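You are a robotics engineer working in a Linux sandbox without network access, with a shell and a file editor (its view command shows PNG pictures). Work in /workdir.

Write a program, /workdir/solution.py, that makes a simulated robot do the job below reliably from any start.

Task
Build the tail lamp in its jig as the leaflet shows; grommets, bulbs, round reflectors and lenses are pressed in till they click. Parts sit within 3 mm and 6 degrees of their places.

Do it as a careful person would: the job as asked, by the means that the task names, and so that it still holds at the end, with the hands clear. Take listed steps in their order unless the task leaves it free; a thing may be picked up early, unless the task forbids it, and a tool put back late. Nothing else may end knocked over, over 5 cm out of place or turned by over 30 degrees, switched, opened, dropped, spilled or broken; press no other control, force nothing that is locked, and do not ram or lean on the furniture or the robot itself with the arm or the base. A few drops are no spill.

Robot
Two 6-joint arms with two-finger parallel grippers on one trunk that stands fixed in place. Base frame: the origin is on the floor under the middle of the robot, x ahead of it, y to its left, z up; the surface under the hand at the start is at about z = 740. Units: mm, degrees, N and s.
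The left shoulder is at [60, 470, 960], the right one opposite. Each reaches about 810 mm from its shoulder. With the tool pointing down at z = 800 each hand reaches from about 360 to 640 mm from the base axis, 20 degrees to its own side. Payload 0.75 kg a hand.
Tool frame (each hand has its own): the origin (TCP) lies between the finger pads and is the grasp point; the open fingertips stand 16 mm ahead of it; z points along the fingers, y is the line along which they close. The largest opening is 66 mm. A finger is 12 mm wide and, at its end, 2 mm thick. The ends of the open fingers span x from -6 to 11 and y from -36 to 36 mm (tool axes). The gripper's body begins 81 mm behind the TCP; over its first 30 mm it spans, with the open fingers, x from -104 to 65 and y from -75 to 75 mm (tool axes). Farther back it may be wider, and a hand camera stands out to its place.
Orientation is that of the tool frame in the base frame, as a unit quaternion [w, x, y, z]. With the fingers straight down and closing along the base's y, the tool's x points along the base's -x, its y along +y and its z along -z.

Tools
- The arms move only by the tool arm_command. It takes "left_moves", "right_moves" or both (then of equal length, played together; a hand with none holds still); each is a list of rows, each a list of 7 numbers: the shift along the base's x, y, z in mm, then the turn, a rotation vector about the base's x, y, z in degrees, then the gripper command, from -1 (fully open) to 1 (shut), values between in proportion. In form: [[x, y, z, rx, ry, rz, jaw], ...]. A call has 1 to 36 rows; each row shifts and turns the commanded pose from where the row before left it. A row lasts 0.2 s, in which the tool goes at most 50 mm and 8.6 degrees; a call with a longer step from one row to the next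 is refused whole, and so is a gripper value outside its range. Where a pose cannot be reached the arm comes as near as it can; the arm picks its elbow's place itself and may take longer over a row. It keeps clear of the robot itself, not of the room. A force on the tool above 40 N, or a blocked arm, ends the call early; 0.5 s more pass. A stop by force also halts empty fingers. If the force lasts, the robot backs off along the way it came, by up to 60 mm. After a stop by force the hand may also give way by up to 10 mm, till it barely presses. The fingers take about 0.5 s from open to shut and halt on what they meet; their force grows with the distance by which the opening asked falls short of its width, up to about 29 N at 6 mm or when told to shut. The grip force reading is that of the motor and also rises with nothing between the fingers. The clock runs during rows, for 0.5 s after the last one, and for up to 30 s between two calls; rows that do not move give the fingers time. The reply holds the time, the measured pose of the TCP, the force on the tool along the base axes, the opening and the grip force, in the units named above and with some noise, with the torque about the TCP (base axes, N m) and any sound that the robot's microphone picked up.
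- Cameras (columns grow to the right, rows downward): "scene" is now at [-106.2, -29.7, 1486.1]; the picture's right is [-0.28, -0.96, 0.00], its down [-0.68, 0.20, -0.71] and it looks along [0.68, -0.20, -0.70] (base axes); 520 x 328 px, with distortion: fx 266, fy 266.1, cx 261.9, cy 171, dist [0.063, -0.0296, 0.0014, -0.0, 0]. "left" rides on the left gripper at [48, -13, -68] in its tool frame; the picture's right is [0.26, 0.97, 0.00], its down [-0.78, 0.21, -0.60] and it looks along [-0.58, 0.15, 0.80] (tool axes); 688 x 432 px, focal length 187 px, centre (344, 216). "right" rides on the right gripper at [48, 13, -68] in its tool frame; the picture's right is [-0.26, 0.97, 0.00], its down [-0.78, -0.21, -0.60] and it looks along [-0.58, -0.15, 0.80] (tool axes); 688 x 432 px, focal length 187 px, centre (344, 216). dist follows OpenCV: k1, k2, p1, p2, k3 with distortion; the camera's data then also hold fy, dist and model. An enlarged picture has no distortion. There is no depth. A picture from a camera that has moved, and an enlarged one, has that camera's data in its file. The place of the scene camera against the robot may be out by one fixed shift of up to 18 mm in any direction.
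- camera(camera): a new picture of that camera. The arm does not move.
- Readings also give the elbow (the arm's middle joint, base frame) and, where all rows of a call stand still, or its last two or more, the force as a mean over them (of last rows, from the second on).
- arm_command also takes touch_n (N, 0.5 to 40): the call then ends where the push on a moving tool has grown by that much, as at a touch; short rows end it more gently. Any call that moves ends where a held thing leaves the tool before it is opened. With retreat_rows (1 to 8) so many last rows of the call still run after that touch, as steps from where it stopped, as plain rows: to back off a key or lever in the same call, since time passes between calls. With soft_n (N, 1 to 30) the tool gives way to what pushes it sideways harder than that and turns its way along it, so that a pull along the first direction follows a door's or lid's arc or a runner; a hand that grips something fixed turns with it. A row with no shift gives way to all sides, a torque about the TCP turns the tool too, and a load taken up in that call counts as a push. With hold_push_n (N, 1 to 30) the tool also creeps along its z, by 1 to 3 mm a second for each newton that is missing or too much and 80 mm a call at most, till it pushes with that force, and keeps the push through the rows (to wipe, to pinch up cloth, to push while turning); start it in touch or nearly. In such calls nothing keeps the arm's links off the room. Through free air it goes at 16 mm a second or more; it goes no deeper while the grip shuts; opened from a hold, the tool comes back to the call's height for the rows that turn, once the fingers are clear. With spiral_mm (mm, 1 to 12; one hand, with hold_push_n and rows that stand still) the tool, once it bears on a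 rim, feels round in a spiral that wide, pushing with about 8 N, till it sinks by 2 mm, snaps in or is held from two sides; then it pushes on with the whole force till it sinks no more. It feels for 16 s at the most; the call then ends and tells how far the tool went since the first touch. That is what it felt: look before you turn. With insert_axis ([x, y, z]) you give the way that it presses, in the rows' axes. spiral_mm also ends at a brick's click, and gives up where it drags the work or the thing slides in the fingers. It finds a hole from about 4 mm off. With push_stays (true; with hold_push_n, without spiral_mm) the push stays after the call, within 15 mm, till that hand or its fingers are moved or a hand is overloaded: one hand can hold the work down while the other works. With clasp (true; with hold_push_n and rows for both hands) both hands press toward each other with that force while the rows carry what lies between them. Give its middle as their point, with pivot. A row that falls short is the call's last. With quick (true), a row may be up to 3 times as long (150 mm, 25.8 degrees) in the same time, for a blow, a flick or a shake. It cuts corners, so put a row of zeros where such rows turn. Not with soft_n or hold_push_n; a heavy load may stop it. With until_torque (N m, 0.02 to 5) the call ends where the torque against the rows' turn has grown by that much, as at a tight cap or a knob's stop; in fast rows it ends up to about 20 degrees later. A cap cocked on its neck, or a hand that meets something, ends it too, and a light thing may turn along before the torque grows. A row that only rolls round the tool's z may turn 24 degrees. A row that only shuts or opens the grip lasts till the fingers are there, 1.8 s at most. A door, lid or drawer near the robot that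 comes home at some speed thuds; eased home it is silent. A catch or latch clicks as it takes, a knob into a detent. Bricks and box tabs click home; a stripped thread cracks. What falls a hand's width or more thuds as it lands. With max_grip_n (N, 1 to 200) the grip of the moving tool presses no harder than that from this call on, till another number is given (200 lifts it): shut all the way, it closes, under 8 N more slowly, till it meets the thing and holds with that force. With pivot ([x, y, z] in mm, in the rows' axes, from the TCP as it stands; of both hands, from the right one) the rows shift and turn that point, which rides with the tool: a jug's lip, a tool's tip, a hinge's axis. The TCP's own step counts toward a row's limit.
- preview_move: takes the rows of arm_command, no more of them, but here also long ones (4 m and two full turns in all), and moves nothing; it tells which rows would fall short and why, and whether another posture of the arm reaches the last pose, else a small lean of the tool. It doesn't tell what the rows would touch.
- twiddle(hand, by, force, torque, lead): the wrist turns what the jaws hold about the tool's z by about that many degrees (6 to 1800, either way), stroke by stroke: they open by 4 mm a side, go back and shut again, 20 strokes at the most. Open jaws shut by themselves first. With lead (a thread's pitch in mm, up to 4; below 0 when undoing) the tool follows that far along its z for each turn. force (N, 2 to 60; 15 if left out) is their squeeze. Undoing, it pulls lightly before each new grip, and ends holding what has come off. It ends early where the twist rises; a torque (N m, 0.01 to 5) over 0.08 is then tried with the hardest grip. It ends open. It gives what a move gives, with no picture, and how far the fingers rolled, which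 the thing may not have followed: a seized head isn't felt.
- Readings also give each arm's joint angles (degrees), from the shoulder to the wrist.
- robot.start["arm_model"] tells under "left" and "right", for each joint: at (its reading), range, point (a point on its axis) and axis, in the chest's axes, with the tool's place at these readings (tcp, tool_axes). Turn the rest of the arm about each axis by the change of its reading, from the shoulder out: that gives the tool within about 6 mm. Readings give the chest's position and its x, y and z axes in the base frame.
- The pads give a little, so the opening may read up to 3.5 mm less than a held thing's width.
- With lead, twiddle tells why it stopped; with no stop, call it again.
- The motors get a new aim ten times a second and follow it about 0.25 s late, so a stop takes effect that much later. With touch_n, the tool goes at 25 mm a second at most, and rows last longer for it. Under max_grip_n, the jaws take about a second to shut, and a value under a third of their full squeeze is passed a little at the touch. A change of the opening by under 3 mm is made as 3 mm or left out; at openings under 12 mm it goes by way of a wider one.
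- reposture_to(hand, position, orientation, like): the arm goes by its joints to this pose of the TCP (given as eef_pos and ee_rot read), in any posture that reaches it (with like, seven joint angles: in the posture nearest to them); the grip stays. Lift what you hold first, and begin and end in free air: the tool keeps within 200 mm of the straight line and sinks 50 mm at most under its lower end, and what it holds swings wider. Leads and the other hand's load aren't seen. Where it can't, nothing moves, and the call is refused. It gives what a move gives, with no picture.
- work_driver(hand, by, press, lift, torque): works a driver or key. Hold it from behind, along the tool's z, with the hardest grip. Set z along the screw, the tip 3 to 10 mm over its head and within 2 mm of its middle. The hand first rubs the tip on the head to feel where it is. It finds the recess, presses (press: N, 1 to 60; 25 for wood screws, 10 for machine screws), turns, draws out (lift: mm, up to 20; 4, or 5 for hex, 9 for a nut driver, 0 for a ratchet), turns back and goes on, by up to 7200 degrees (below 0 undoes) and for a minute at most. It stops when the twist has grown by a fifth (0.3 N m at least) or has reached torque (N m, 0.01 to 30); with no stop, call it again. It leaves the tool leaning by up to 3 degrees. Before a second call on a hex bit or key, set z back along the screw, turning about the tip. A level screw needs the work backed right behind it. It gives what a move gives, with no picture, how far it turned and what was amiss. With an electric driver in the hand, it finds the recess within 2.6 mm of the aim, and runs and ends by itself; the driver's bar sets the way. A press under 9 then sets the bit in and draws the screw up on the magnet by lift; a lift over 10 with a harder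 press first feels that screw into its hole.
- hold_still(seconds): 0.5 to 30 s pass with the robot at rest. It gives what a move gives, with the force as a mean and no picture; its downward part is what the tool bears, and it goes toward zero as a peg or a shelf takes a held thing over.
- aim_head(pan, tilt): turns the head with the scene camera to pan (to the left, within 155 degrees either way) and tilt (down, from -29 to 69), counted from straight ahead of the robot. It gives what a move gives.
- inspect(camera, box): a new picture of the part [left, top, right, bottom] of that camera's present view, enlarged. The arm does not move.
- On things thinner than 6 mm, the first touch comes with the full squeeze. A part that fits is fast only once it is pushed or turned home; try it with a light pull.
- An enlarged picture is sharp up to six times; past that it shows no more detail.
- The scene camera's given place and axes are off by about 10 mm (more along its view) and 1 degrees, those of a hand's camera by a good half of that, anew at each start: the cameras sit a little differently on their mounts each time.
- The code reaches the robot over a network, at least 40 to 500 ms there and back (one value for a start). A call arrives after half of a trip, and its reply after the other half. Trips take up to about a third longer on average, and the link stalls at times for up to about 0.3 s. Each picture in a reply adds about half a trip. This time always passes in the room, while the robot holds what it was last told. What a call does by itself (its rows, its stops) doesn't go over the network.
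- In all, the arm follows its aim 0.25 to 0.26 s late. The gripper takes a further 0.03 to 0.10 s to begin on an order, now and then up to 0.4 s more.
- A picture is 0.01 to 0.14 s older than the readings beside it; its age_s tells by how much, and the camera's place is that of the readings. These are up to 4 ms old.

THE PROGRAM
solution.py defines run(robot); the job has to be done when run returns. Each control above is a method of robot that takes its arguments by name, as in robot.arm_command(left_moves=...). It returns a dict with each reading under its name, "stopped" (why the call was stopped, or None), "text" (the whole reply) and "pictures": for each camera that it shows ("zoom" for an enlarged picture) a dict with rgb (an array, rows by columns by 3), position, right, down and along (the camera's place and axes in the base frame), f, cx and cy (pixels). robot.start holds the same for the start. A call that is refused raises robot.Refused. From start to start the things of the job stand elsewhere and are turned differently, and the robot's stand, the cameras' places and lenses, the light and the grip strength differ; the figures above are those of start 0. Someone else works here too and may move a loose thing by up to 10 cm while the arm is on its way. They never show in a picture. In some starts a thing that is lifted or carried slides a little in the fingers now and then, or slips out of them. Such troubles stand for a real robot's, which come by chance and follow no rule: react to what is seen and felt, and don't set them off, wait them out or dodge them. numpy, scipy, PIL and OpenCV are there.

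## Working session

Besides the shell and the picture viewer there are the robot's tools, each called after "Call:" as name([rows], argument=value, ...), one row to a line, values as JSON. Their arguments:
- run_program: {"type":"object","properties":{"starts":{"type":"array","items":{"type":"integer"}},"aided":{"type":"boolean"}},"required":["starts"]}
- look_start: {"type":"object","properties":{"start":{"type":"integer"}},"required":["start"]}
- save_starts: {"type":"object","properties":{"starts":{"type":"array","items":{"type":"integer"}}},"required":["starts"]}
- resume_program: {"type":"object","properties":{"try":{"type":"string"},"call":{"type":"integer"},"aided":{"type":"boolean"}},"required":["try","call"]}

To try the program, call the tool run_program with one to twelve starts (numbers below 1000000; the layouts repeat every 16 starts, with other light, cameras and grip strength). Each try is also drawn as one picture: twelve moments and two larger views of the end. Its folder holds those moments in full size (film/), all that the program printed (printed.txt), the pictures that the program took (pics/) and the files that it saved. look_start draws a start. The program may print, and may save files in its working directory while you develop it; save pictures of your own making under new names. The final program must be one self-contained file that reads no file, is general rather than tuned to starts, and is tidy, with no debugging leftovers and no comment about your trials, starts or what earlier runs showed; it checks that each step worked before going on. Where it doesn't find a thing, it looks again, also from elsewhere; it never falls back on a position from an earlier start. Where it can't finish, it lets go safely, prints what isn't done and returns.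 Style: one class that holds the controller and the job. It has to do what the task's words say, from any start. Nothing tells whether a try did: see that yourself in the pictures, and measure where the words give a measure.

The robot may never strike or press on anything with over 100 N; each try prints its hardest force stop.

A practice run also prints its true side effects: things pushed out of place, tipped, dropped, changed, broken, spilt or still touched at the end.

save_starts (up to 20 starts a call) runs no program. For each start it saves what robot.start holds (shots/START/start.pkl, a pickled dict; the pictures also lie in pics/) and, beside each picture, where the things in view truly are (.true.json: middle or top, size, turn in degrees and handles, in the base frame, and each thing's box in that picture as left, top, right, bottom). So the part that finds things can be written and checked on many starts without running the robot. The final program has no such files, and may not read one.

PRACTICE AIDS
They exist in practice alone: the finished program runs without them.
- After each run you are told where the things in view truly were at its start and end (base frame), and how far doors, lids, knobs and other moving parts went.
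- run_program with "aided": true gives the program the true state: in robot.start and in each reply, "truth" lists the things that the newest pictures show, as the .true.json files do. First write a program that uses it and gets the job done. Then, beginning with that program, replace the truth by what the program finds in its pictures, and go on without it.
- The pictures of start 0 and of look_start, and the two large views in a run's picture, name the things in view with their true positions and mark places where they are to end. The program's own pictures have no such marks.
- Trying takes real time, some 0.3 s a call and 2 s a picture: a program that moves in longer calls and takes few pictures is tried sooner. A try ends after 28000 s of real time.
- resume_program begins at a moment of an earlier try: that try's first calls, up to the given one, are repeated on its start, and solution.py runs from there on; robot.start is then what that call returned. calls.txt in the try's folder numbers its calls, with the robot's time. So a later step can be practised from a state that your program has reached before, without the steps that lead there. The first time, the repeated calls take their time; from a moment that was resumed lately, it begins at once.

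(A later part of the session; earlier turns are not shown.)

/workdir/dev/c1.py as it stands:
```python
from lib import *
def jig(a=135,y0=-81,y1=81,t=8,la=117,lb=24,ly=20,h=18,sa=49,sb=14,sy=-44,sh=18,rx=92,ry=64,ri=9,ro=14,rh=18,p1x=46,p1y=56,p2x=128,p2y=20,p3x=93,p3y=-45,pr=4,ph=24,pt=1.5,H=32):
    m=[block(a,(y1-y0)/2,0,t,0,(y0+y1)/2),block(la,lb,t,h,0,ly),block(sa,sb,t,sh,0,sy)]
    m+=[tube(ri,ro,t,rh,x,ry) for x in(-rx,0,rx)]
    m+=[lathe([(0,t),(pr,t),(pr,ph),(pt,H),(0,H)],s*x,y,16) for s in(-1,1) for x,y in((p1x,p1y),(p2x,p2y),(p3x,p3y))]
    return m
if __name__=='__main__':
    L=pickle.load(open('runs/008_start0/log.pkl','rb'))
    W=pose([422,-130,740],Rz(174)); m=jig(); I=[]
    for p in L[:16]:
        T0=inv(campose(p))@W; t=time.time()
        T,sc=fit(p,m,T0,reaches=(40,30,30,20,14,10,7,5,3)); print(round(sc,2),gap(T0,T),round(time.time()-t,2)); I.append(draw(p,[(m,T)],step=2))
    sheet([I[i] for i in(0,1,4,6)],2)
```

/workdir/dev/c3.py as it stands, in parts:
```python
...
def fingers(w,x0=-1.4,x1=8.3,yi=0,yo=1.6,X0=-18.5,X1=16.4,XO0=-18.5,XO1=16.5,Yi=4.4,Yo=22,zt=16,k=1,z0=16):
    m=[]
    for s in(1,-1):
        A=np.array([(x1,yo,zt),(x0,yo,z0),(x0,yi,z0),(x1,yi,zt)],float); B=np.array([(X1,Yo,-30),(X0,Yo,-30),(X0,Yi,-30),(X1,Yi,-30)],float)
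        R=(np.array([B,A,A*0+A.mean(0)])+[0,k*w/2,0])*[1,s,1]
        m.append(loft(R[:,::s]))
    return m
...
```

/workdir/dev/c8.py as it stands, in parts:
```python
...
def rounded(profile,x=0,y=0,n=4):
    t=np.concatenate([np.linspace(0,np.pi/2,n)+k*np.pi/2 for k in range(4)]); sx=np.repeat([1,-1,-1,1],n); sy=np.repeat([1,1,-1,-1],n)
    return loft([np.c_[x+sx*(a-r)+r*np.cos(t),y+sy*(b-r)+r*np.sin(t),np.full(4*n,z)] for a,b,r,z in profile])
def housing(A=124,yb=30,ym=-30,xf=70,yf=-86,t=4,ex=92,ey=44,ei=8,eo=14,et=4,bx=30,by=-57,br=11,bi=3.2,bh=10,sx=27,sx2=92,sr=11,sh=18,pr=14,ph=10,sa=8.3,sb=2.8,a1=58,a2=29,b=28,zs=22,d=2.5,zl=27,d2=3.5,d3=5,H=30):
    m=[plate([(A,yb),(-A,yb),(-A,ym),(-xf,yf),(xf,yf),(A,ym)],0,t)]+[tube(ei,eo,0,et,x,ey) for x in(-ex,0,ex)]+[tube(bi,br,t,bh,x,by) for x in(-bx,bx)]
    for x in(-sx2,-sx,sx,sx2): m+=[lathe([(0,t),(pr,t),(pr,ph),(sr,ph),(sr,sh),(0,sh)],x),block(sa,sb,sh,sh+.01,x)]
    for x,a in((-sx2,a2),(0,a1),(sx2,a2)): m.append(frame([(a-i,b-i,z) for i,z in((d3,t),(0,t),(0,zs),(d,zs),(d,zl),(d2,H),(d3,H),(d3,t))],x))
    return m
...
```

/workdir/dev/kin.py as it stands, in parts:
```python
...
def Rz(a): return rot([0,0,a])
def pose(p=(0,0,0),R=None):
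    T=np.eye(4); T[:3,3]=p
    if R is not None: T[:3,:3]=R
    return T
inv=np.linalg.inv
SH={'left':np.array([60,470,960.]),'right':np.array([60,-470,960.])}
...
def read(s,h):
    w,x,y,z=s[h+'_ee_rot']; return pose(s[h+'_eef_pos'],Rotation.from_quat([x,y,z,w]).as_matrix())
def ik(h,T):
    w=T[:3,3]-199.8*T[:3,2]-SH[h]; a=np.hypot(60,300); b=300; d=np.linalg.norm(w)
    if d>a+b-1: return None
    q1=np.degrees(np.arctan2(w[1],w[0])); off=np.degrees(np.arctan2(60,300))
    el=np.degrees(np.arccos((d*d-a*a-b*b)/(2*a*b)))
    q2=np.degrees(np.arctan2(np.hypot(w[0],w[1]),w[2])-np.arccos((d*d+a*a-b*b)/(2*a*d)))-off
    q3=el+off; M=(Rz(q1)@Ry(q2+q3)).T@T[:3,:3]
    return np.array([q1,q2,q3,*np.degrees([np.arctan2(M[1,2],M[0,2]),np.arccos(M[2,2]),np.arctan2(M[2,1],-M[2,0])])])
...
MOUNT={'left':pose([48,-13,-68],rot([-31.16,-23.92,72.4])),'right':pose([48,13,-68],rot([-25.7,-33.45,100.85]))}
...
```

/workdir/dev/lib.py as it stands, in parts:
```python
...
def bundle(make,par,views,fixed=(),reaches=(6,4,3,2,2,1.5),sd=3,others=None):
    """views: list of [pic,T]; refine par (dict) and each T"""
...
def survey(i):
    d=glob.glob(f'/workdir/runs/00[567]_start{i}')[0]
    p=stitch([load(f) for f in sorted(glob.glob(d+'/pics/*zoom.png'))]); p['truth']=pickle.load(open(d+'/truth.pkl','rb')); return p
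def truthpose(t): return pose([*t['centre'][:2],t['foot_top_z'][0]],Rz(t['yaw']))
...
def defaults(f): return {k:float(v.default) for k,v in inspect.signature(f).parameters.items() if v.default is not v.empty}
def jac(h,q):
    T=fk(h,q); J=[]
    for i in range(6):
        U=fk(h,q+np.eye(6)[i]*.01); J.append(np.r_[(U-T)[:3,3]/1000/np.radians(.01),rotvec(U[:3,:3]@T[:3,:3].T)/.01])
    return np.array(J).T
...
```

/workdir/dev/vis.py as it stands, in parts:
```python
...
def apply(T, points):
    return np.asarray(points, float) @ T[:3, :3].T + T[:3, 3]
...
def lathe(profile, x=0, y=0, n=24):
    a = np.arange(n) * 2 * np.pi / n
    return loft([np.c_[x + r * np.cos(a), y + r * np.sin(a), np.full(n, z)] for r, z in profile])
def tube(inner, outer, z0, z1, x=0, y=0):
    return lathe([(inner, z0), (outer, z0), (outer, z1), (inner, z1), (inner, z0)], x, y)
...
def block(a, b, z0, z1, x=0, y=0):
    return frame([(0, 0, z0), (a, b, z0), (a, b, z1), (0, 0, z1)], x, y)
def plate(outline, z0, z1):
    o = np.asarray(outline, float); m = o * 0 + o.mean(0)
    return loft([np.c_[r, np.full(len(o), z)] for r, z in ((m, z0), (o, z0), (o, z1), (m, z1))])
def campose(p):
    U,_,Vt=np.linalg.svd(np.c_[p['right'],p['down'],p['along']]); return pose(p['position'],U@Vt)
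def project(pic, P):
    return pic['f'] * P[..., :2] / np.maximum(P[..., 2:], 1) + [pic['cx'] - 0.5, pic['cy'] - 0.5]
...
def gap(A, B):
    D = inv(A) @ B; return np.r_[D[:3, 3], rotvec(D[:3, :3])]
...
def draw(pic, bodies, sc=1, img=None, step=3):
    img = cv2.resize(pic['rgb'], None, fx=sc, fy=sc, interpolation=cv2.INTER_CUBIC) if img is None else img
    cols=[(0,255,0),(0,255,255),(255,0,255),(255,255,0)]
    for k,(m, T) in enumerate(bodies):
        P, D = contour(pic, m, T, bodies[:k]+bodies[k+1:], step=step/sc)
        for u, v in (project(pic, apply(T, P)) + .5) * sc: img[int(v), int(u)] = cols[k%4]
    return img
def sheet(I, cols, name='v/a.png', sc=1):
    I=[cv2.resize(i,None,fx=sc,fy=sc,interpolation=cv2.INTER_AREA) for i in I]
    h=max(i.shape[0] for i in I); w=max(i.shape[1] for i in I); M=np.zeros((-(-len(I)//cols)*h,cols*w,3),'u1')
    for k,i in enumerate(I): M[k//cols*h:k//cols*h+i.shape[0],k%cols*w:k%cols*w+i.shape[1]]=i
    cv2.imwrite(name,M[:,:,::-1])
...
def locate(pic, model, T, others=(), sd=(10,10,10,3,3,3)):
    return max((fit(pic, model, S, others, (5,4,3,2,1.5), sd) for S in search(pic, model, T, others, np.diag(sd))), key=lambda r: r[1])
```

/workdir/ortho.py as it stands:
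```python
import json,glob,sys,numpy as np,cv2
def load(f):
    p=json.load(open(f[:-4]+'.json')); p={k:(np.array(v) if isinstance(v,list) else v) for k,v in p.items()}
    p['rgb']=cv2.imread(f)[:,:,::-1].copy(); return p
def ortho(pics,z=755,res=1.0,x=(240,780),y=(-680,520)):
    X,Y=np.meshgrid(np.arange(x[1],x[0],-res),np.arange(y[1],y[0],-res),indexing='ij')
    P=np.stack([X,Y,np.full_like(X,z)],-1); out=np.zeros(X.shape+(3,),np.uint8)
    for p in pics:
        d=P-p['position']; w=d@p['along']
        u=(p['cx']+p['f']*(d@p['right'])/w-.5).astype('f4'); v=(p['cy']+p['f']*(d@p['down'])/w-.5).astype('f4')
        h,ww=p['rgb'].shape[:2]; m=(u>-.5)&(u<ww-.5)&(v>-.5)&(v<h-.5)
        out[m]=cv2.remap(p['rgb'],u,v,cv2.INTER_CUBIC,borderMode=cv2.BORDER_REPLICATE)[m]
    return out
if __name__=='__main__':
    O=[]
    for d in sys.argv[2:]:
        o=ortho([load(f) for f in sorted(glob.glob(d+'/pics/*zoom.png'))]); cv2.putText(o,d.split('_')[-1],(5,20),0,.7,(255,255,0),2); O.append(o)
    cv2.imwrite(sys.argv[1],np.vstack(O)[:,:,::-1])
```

```bash
cd /workdir && cat > dev/c9.py <<'E'
from c8 import *
par=defaults(housing); par.update(A=124,yb=29,ym=-31,xf=58,yf=-91,t=3.5,ey=43,ei=9,eo=14,et=5,by=-58,br=12,bi=3.2,bh=11.3,sh=21.6,ph=13.5,sa=8.2,sb=2.6,d=3.5,d2=4.4,d3=6)
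m=housing(**par); V=[]; I=[]
for i in (0,3,12,11,13):
    p=survey(i); t=[t for t in p['truth'] if 'housing' in t['name']][0]; print(t)
    T,sc=locate(p,m,inv(campose(p))@truthpose(t)@pose([0,16,0]),(),(10,10,10,1,1,1)); print(sc); V.append([p,T,()])
L=pickle.load(open(f'runs/009_start0/log.pkl','rb'))
for p in L:
    if p['tag']!='housing': continue
    h=p['cam']; M=mount(h,0); F=[(fingers(66,**shape),inv(M))]; C=read(p['state'],h)@M
    T,sc=locate(p,m,inv(C)@pose([520,169,749],Rz(-89))@pose([0,16,0]),F,(8,8,8,3,3,3)); T,sc=locate(p,m,T,F,(3,3,3,2,2,2)); print('%.2f'%sc,end=' ')
    V.append([p,T,F])
bundle(housing,par,V,fixed=['ex','H'],sd=2,reaches=(8,6,4,3,2)); bundle(housing,par,V,fixed=['ex','H'],sd=1,reaches=(4,3,2,1.5)); m=housing(**par)
for v in V[:2]+[V[5],V[8]]:
    g=dict(v[0],rgb=(255*(v[0]['rgb']/255)**.55).astype('u1'))
    if v[2]: im=draw(g,[(m,v[1])],step=4,sc=1.4)
    else:
        im=draw(g,[(m,v[1])],step=4,sc=2.4); u=(2.4*project(v[0],apply(v[1],[0,-15,10]))).astype(int); im=im[max(u[1]-220,0):u[1]+220,u[0]-480:u[0]+480]
    I.append(im)
sheet(I,2)
E
python3 dev/c9.py
```

```text
{'name': 'lamp housing', 'centre': [520.0, 169.0, 764.0], 'size': [248.0, 144.0, 30.0], 'yaw': -89.0, 'tilt': 0, 'foot_top_z': [749.0, 779.0]}
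0.6246460514812029
{'name': 'lamp housing', 'centre': [581.0, 319.0, 764.0], 'size': [248.0, 144.0, 30.0], 'yaw': 91.0, 'tilt': 0, 'foot_top_z': [749.0, 779.0]}
0.5889408115747953
{'name': 'lamp housing', 'centre': [602.0, 269.0, 764.0], 'size': [248.0, 144.0, 30.0], 'yaw': -8.0, 'tilt': 0, 'foot_top_z': [749.0, 779.0]}
0.5510791512380191
{'name': 'lamp housing', 'centre': [672.0, 287.0, 764.0], 'size': [248.0, 144.0, 30.0], 'yaw': 101.0, 'tilt': 0, 'foot_top_z': [749.0, 779.0]}
0.5584989219924554
{'name': 'lamp housing', 'centre': [587.0, 254.0, 764.0], 'size': [248.0, 144.0, 30.0], 'yaw': -92.0, 'tilt': 0, 'foot_top_z': [749.0, 779.0]}
0.6349539687134907
0.62 0.55 0.55 0.60 0.66 A=124.13(0.20) yb=28.19(0.06) ym=-28.77(0.20) xf=57.55(0.23) yf=-87.06(0.14) t=4.12(0.06) ey=44.07(0.11) ei=10.38(0.09) eo=14.03(0.09) et=2.89(0.14) bx=30.08(0.06) by=-58.13(0.09) br=11.93(0.04) bi=2.98(0.06) bh=12.18(0.08) sx=27.04(0.05) sx2=92.13(0.12) sr=11.06(0.03) sh=21.94(0.04) pr=14.16(0.04) ph=13.95(0.08) sa=8.00(0.06) sb=2.46(0.03) a1=58.18(0.08) a2=29.09(0.05) b=28.12(0.04) zs=22.92(0.05) d=3.35(0.03) zl=28.30(0.14) d2=4.29(0.03) d3=6.02(0.03) | inl 0.64 med 0.34
A=124.17(0.17) yb=28.17(0.05) ym=-28.48(0.16) xf=57.63(0.19) yf=-86.93(0.12) t=4.17(0.05) ey=44.38(0.08) ei=10.66(0.08) eo=14.29(0.07) et=2.01(0.11) bx=30.09(0.05) by=-58.11(0.07) br=11.93(0.03) bi=3.00(0.05) bh=12.20(0.07) sx=27.04(0.04) sx2=92.13(0.10) sr=11.04(0.03) sh=22.00(0.04) pr=14.17(0.03) ph=13.95(0.07) sa=8.01(0.05) sb=2.48(0.03) a1=58.18(0.07) a2=29.11(0.04) b=28.13(0.04) zs=22.94(0.04) d=3.33(0.03) zl=28.06(0.14) d2=4.28(0.02) d3=6.04(0.02) | inl 0.64 med 0.32
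```

View /workdir/v/a.png

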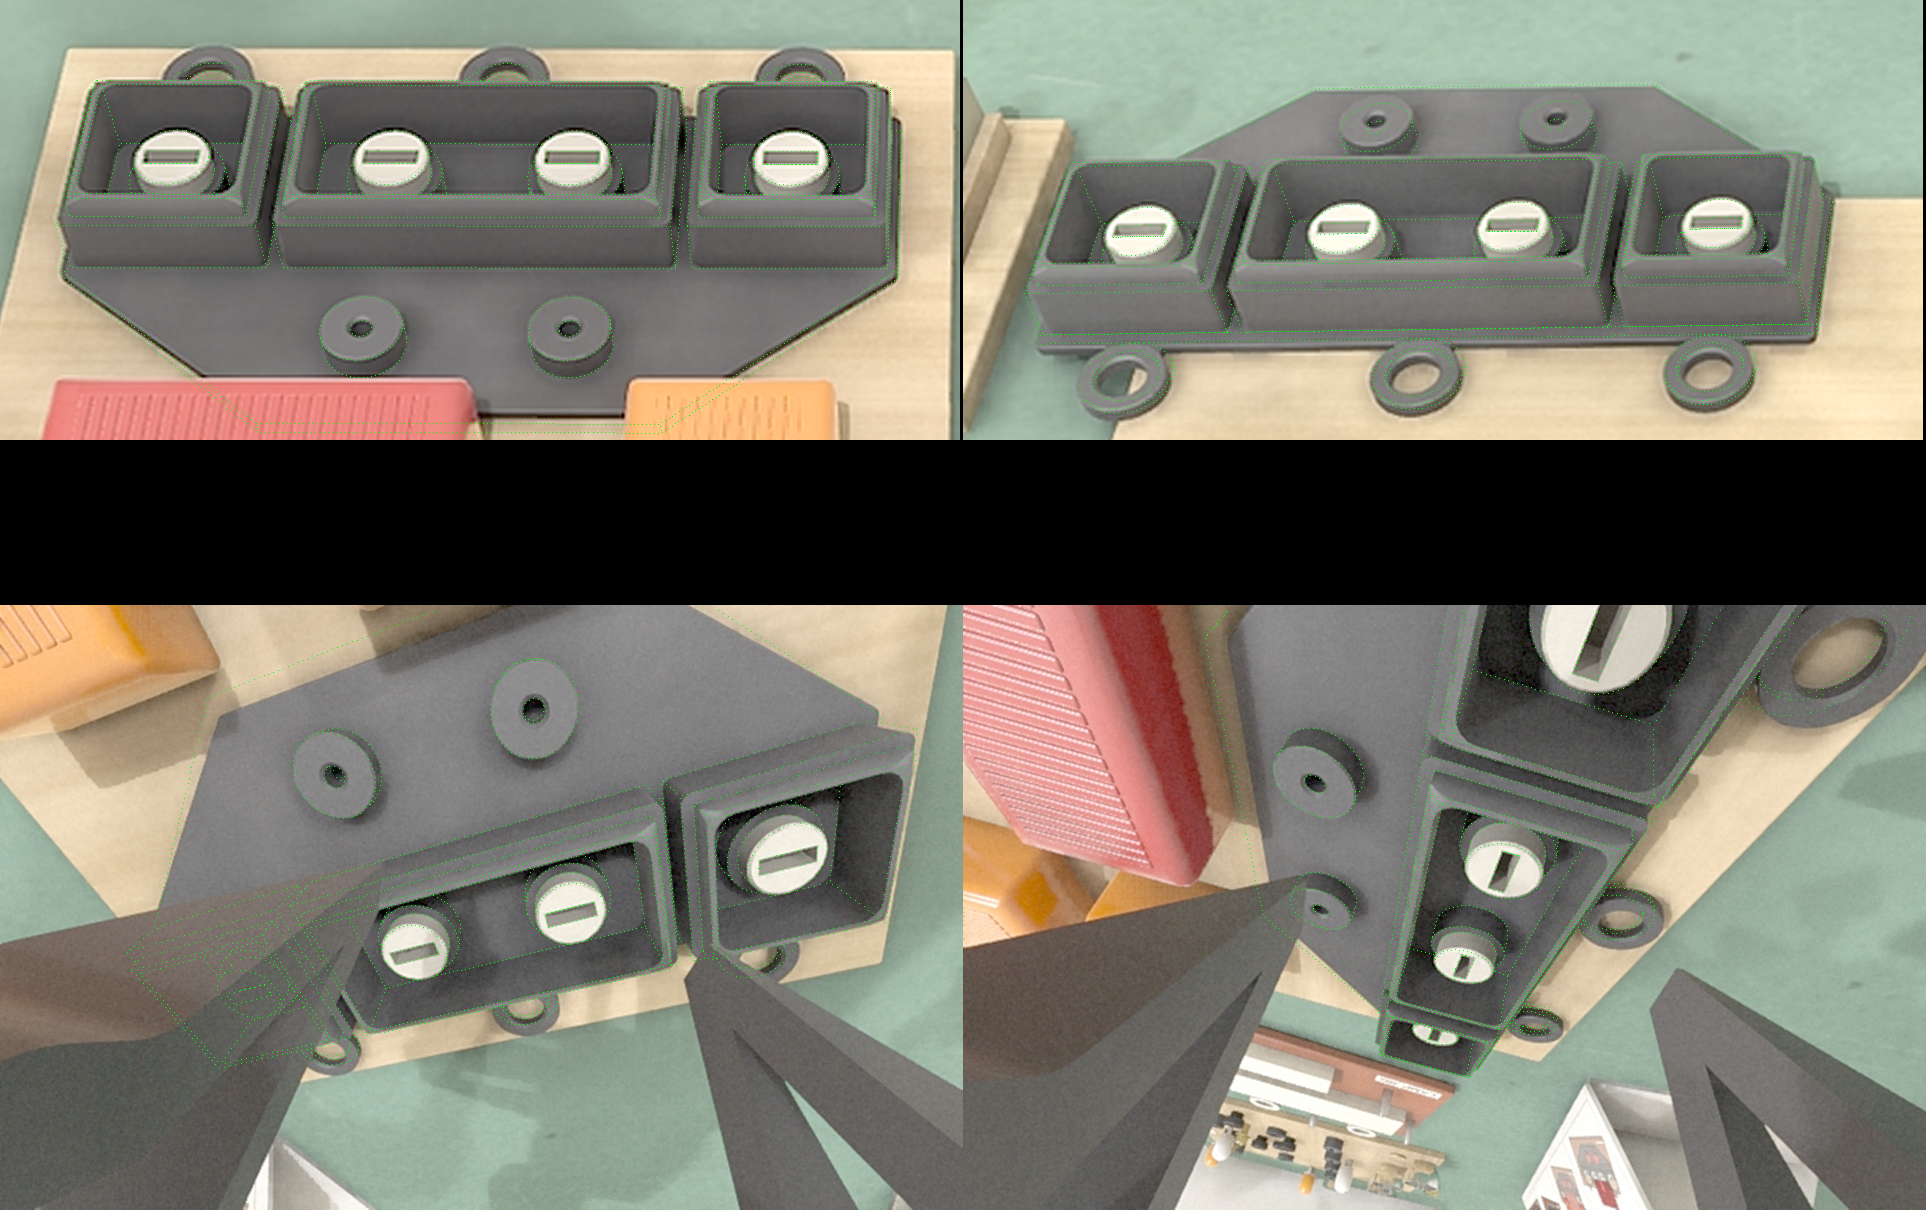

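```bash
cd /workdir && cat > dev/c9.py <<'E'
from c8 import *
def housing(A=124,yb=36,ym=-30,xf=64,yf=-80,t=4,ex=92,ey=50,ei=8,eo=14,e0=2,et=7,bx=30,by=-58,br=12,bi=3,bh=12,sx=27,sx2=92,sr=11,sh=22,pr=14,ph=14,sa=8,sb=2.5,a1=58,a2=29,b=28,zs=23,d=3.3,zl=28,d2=4.3,d3=6,H=30,c0=3,c1=2,c2=3):
    m=[plate([(A,yb),(-A,yb),(-A,ym),(-xf,yf),(xf,yf),(A,ym)],0,t)]+[tube(ei,eo,e0,et,x,ey) for x in(-ex,0,ex)]+[tube(bi,br,t,bh,x,by) for x in(-bx,bx)]
    for x in(-sx2,-sx,sx,sx2): m+=[lathe([(0,t),(pr,t),(pr,ph),(sr,ph),(sr,sh),(0,sh)],x),block(sa,sb,sh,sh+.01,x)]
    for x,a in((-sx2,a2),(0,a1),(sx2,a2)): m.append(rounded([(a-i,b-i,c,z) for i,c,z in((d3,c2,t),(0,c0,t),(0,c0,zs),(d,c1,zs),(d,c1,zl),(d2,c1,H),(d3,c2,H),(d3,c2,t))],x))
    return m
par=defaults(housing)
m=housing(**par); V=[]; I=[]
for i in (0,3,12,11,13):
    p=survey(i); t=[t for t in p['truth'] if 'housing' in t['name']][0]
    T,sc=locate(p,m,inv(campose(p))@truthpose(t)@pose([0,8,0]),(),(10,10,10,1,1,1)); V.append([p,T,()])
L=pickle.load(open(f'runs/009_start0/log.pkl','rb'))
for p in L:
    if p['tag']!='housing': continue
    h=p['cam']; M=mount(h,0); F=[(fingers(66,**shape),inv(M))]; C=read(p['state'],h)@M
    T,sc=locate(p,m,inv(C)@pose([520,169,749],Rz(-89))@pose([0,8,0]),F,(8,8,8,3,3,3)); T,sc=locate(p,m,T,F,(3,3,3,2,2,2)); print('%.2f'%sc,end=' ')
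    V.append([p,T,F])
bundle(housing,par,V,fixed=['ex','H'],sd=2,reaches=(8,6,4,3,2)); bundle(housing,par,V,fixed=['ex','H'],sd=1,reaches=(4,3,2,1.5)); m=housing(**par)
for v in [V[1],V[8]]:
    g=dict(v[0],rgb=(255*(v[0]['rgb']/255)**.55).astype('u1'))
    if v[2]: im=draw(g,[(m,v[1])],step=4,sc=1.4)
    else:
        im=draw(g,[(m,v[1])],step=4,sc=2.4); u=(2.4*project(v[0],apply(v[1],[0,-15,10]))).astype(int); im=im[max(u[1]-220,0):u[1]+220,u[0]-480:u[0]+480]
    I.append(im)
sheet(I,2)
o=ortho([survey(13)],z=749,res=.7,x=(290,670),y=(-500,420)); cv2.imwrite('v/b.png',o[:,:,::-1])
E
python3 dev/c9.py
```

```text
0.64 0.62 0.65 0.67 0.72 A=123.88(0.14) yb=35.67(0.08) ym=-29.74(0.14) xf=58.03(0.15) yf=-81.78(0.07) t=3.97(0.05) ey=48.10(0.06) ei=7.67(0.05) eo=14.05(0.05) e0=0.99(0.13) et=5.17(0.08) bx=30.07(0.04) by=-58.07(0.06) br=11.88(0.03) bi=2.96(0.06) bh=12.30(0.08) sx=27.02(0.04) sx2=92.02(0.06) sr=11.05(0.03) sh=21.83(0.04) pr=14.14(0.03) ph=13.94(0.08) sa=7.99(0.06) sb=2.42(0.04) a1=58.12(0.05) a2=29.04(0.03) b=28.05(0.03) zs=22.94(0.04) d=3.30(0.03) zl=28.29(0.12) d2=4.25(0.03) d3=5.99(0.03) c0=3.13(0.15) c1=1.69(0.28) c2=5.76(0.13) | inl 0.72 med 0.28
A=123.86(0.11) yb=35.82(0.06) ym=-29.75(0.11) xf=57.81(0.11) yf=-81.77(0.06) t=4.00(0.04) ey=48.08(0.05) ei=7.65(0.04) eo=14.06(0.04) e0=1.03(0.10) et=5.18(0.07) bx=30.05(0.04) by=-58.07(0.05) br=11.88(0.03) bi=2.95(0.05) bh=12.29(0.07) sx=27.01(0.03) sx2=92.01(0.05) sr=11.03(0.02) sh=21.87(0.04) pr=14.15(0.03) ph=13.90(0.07) sa=8.00(0.05) sb=2.44(0.03) a1=58.11(0.04) a2=29.04(0.03) b=28.07(0.02) zs=22.93(0.04) d=3.29(0.03) zl=28.10(0.13) d2=4.24(0.02) d3=6.00(0.02) c0=3.18(0.13) c1=1.56(0.24) c2=5.76(0.11) | inl 0.72 med 0.26
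```

View /workdir/v/a.png

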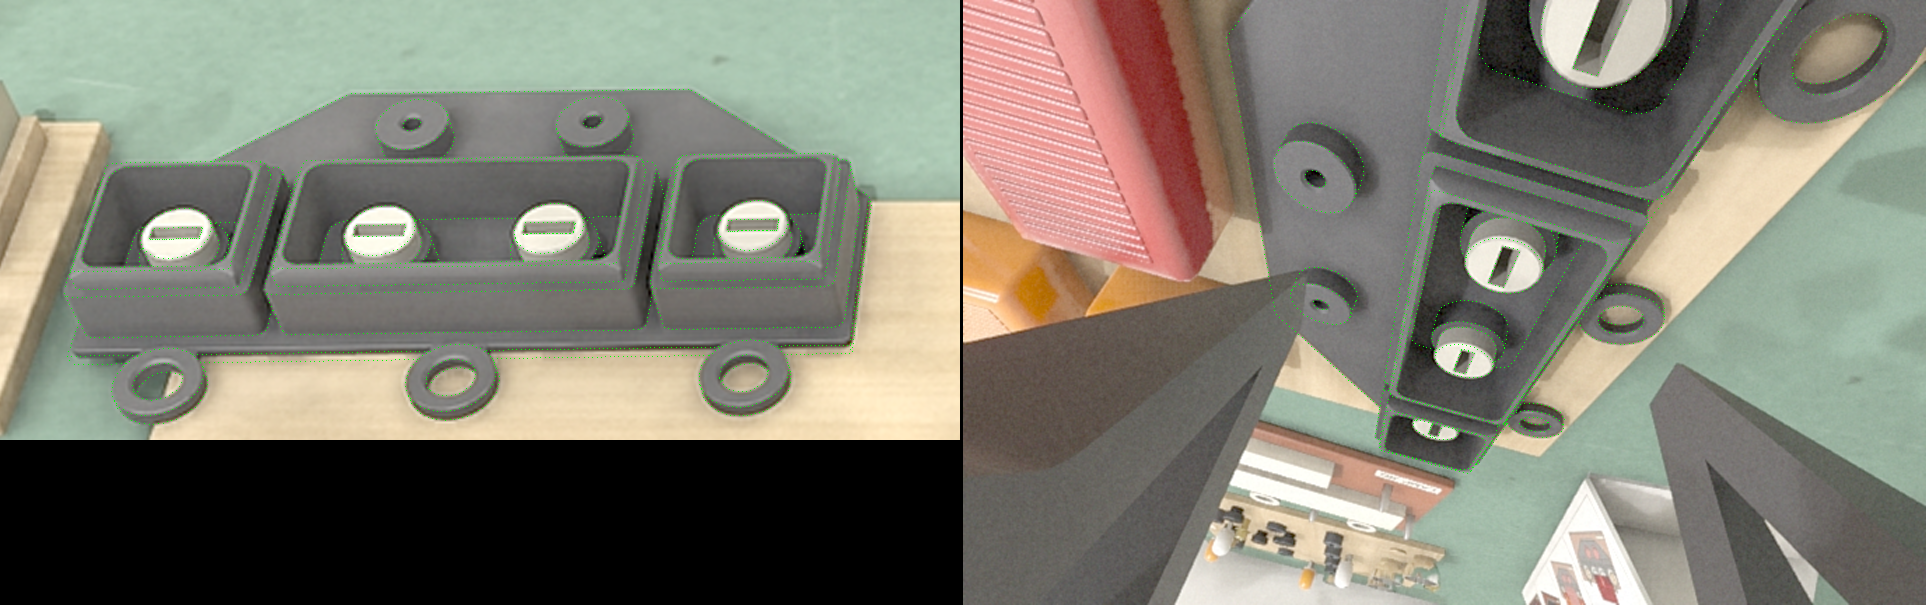

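View /workdir/v/b.png

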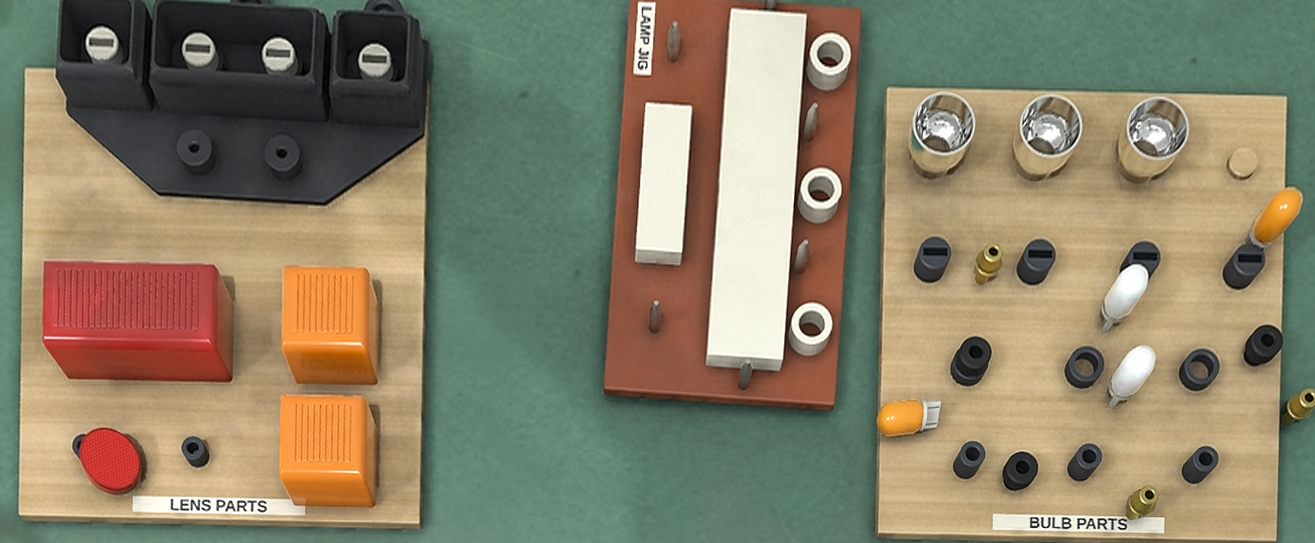

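```bash
cd /workdir
cat > dev/c10.py <<'E'
from c8 import *
def btray(a=155,b=140,t=9,x0=103,y0=35,Y0=105,r0=10,h0=12,x1=30,y1=36,Y1=108,r1=12,h1=21,x2=-42,Y2=80,r2=13,i2=8.5,h2=18,x3=-109,Y3=80,r3=10,i3=5,h3=23,sa=8.3,sb=2.8):
    m=[block(a,b,0,t)]+[lathe([(0,t),(r0,t),(r0,h0),(0,h0)],x0,y) for y in(-Y0,-y0,y0,Y0)]
    for y in(-Y1,-y1,y1,Y1): m+=[lathe([(0,t),(r1,t),(r1,h1),(0,h1)],x1,y),block(sb,sa,h1,h1+.01,x1,y)]
    return m+[tube(i2,r2,t,h2,x2,y) for y in(-Y2,0,Y2)]+[tube(i3,r3,t,h3,x3,y) for y in(-Y3,0,Y3)]
def ltray(a=157,b=140,t=9,x=-113,y0=19,y1=99,r=8,i=3.5,h=18): return [block(a,b,0,t),tube(i,r,t,h,x,y0),tube(i,r,t,h,x,y1)]
from c1 import jig
J=jig(a=138.,y0=-96,y1=66,t=8,la=118,lb=26,ly=0,h=20,sa=50,sb=16,sy=-64,sh=20,rx=92,ry=44,ri=9,ro=14,rh=20,p1x=46,p1y=34.5,p2x=128.5,p2y=0,p3x=94,p3y=-63.7,pr=4,ph=25,pt=1.5,H=32)
I=[]
for make,items in((btray,((13,452,-337,0),(14,475,-420,0),(15,425,-355,0),(11,540,-263,0))),(ltray,((13,463,264,0),(11,540,170,0),(15,440,225,2)))):
    par=defaults(make); m=make(); V=[]
    for i,x,y,a in items:
        p=survey(i); T,sc=locate(p,m,inv(campose(p))@pose([x,y,740],Rz(a)),(),(15,15,10,.5,.5,2)); print('%.2f'%sc,end=' '); V.append([p,T,()])
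    bundle(make,par,V,fixed=['b','t'],sd=2,reaches=(8,6,4,3,2,1.5)); m=make(**par)
    for v in V:
        t=v[0]['truth'][0]; T,sc=locate(v[0],J,inv(campose(v[0]))@truthpose(t)@pose([0,15,0]),(),(10,10,10,1,1,1)); print('dz',(inv(T)@v[1])[2,3].round(1),end=' ')
    v=V[-1]; im=draw(v[0],[(m,v[1])],step=4,sc=1.6); u=(1.6*project(v[0],apply(v[1],[0,0,10]))).astype(int); I.append(im[max(u[1]-300,0):u[1]+320,u[0]-430:u[0]+430])
sheet(I,2)
E
python3 dev/c10.py
```

```text
0.52 0.57 0.46 0.50 a=153.11(0.29) x0=104.11(0.29) y0=35.77(0.25) Y0=108.00(0.22) r0=9.59(0.14) h0=12.50(0.25) x1=30.21(0.12) y1=36.12(0.10) Y1=108.33(0.10) r1=10.75(0.06) h1=21.42(0.18) x2=-39.18(0.19) Y2=80.37(0.09) r2=12.08(0.06) i2=8.06(0.08) h2=15.93(0.14) x3=-106.86(0.30) Y3=80.43(0.09) r3=8.66(0.06) i3=4.46(0.10) h3=22.97(0.17) sa=7.77(0.18) sb=1.99(0.14) | inl 0.72 med 0.23
dz -0.2 dz 1.4 dz 1.8 dz -5.1 0.56 0.25 0.67 a=156.34(0.41) x=-112.69(0.59) y0=18.06(0.36) y1=99.10(0.52) r=5.84(0.19) i=3.32(0.38) h=17.65(0.79) | inl 0.54 med 0.29
dz -5.9 dz -25.4 dz -5.7 
```

View /workdir/v/a.png

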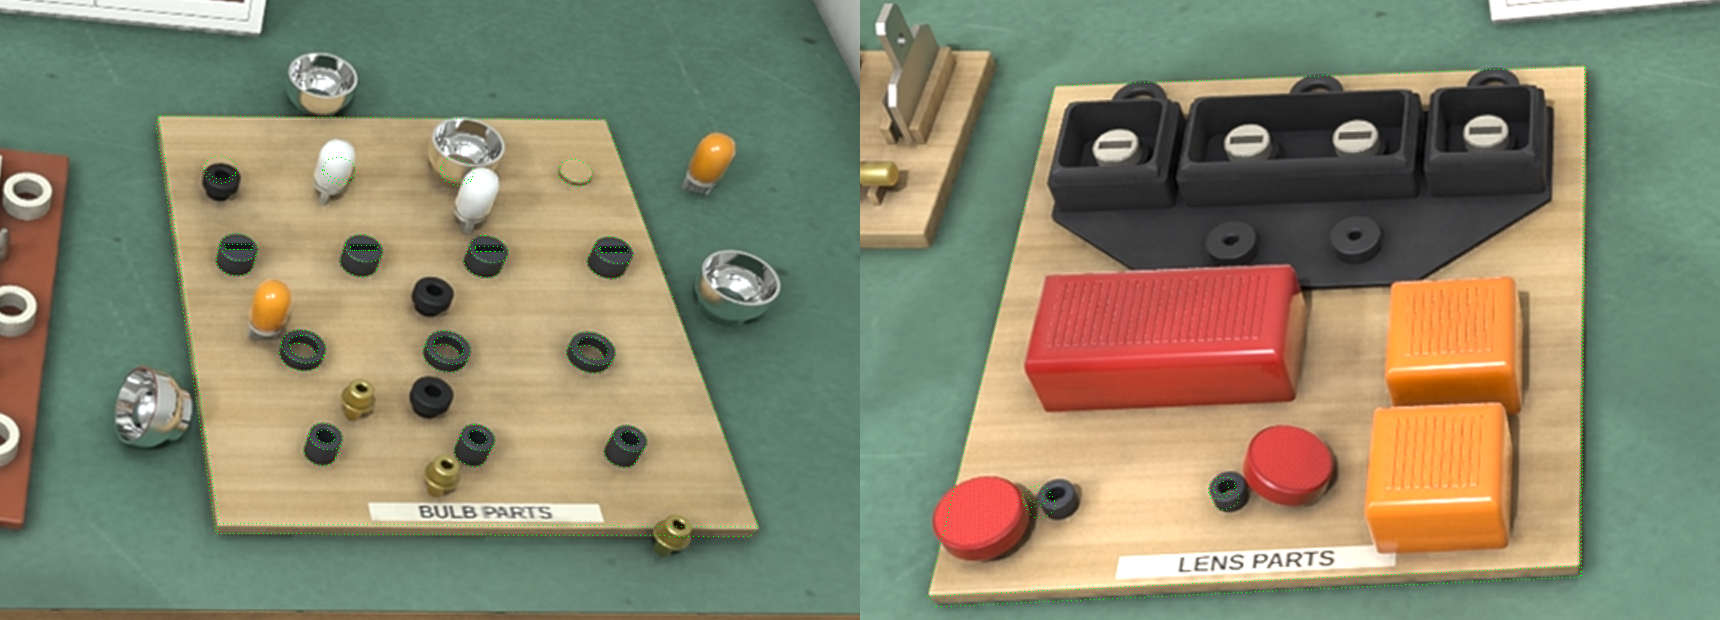

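```bash
cd /workdir && python3 - <<'E'
exec(open('dev/lib.py').read())
for i in range(0,16,3):
    s=pickle.load(open(f'shots/{i}/start.pkl','rb'))
    print([ (gap(MOUNT[h],inv(read(s,h))@campose(s['pictures'][h])),s['pictures'][h]['f']) for h in SH], s['chest position'])
print({k:v for k,v in s['pictures']['left'].items() if k!='rgb'}); print({k:v for k,v in s['pictures']['scene'].items() if k!='rgb'}); print(s['arm_model']['right'])
D=pickle.load(open('runs/010_start0/D.pkl','rb')); rows=[]; last=None
for tag,c,s in D:
    q=ik('right',read(s,'right')); qc=ik('right',c)
    if tag=='big0' and last is not None: rows.append((q,q-qc,np.sign(q-last)))
    if tag=='big0': last=q
for j in range(6):
    A=np.array([[1,sg[j],jac('right',q)[2,j]] for q,e,sg in rows]); y=np.array([e[j] for q,e,sg in rows]); x=np.linalg.lstsq(A,y,rcond=1e-3)[0]; print(j,x,(y-A@x).std().round(2))
I=[]
for st,tag in((3,'bulbL'),(0,'bulb'),(0,'grommet')):
    L=[p for p in pickle.load(open(f'runs/009_start{st}/log.pkl','rb')) if p['tag']==tag]
    I+=[(255*(p['rgb']/255)**(.5 if tag=='grommet' else 1)).astype('u1') for p in L[1:4]]
sheet(I,3,sc=.8)
E
```

```text
[(array([ 0.36, -0.19,  1.  , -0.  ,  0.01, -0.04]), 187.1), (array([ 0.56, -0.38,  1.73, -0.02, -0.04, -0.07]), 187.1)] [0.0, 0.1, 960.0]
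[(array([ 0.78, -0.14,  1.12, -0.11,  0.01, -0.02]), 187.1), (array([ 0.22, -0.21,  2.29,  0.07,  0.12, -0.01]), 187.1)] [-0.1, 0.1, 960.0]
[(array([ 0.8 , -0.18,  0.88, -0.05, -0.11, -0.1 ]), 187.1), (array([ 0.55, -0.74,  1.49, -0.02,  0.03, -0.07]), 187.1)] [0.0, -0.1, 959.9]
[(array([ 0.35,  0.08,  1.52,  0.04, -0.05,  0.04]), 187.1), (array([-0.51,  0.08,  2.46,  0.08,  0.04, -0.02]), 187.1)] [-0.3, -0.1, 960.1]
[(array([ 0.37, -0.  ,  1.38,  0.06, -0.03, -0.05]), 187.1), (array([-0.09,  0.12,  2.31,  0.03,  0.07, -0.05]), 187.1)] [0.1, -0.1, 959.9]
[(array([-0.04, -0.33,  0.71, -0.02, -0.16, -0.13]), 187.1), (array([-0.93, -1.07,  1.03,  0.05, -0.  , -0.12]), 187.1)] [0.0, 0.1, 960.0]
{'position': array([ 304.4,  -31.5, 1017.4]), 'right': array([-0.25,  0.97,  0.02]), 'down': array([0.79, 0.19, 0.59]), 'along': array([ 0.57,  0.16, -0.81]), 'f': 187.1, 'cx': 344.0, 'cy': 216.0, 'age_s': 0.05}
{'position': array([ -99.2,  -13.4, 1491.9]), 'right': array([-0.12, -0.99,  0.  ]), 'down': array([-0.66,  0.08, -0.75]), 'along': array([ 0.74, -0.09, -0.66]), 'f': 243.1, 'cx': 261.9, 'cy': 171.0, 'fy': 243.2, 'dist': array([ 0.06, -0.03,  0.  , -0.  ,  0.  ]), 'model': 'radial', 'age_s': 0.049}
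{'at': [17.79, -6.38, 0.0, 103.4, -0.1, 84.05, 17.75], 'range': [[-175.0, 175.0], [-104.0, 70.0], [0.0, 0.0], [2.0, 178.0], [-175.0, 175.0], [-105.0, 126.0], [-175.0, 175.0]], 'point': [[60.0, -470.0, -48.0], [60.0, -470.0, 0.0], [60.0, -470.0, 0.0], [84.6, -462.1, 304.8], [273.6, -401.4, 280.3], [368.1, -371.1, 268.1], [366.3, -371.9, 163.4]], 'axis': [[0.0, 0.0, 1.0], [-0.3056, 0.9522, 0.0], [0.0, 0.0, 0.0], [-0.3056, 0.9522, 0.0], [0.945, 0.3033, -0.1222], [-0.3058, 0.9521, -0.0018], [-0.0172, -0.0074, -0.9998]], 'slides': [False, False, False, False, False, False, False], 'tcp': [364.8, -372.6, 68.4], 'tool_axes': [[-0.9999, -0.0001, 0.0165], [-0.0003, 1.0, -0.0074], [-0.0165, -0.0074, -0.9998]]}
0 [-0.17 -0.09  0.  ] 0.17
1 [-1.61 -0.71 -4.34] 0.17
2 [ 1.34 -0.47  2.79] 0.19
3 [ 0.1  -0.11 26.79] 0.26
4 [-0.22 -0.18  0.14] 0.26
5 [-0.18 -0.22 -0.  ] 0.42
```

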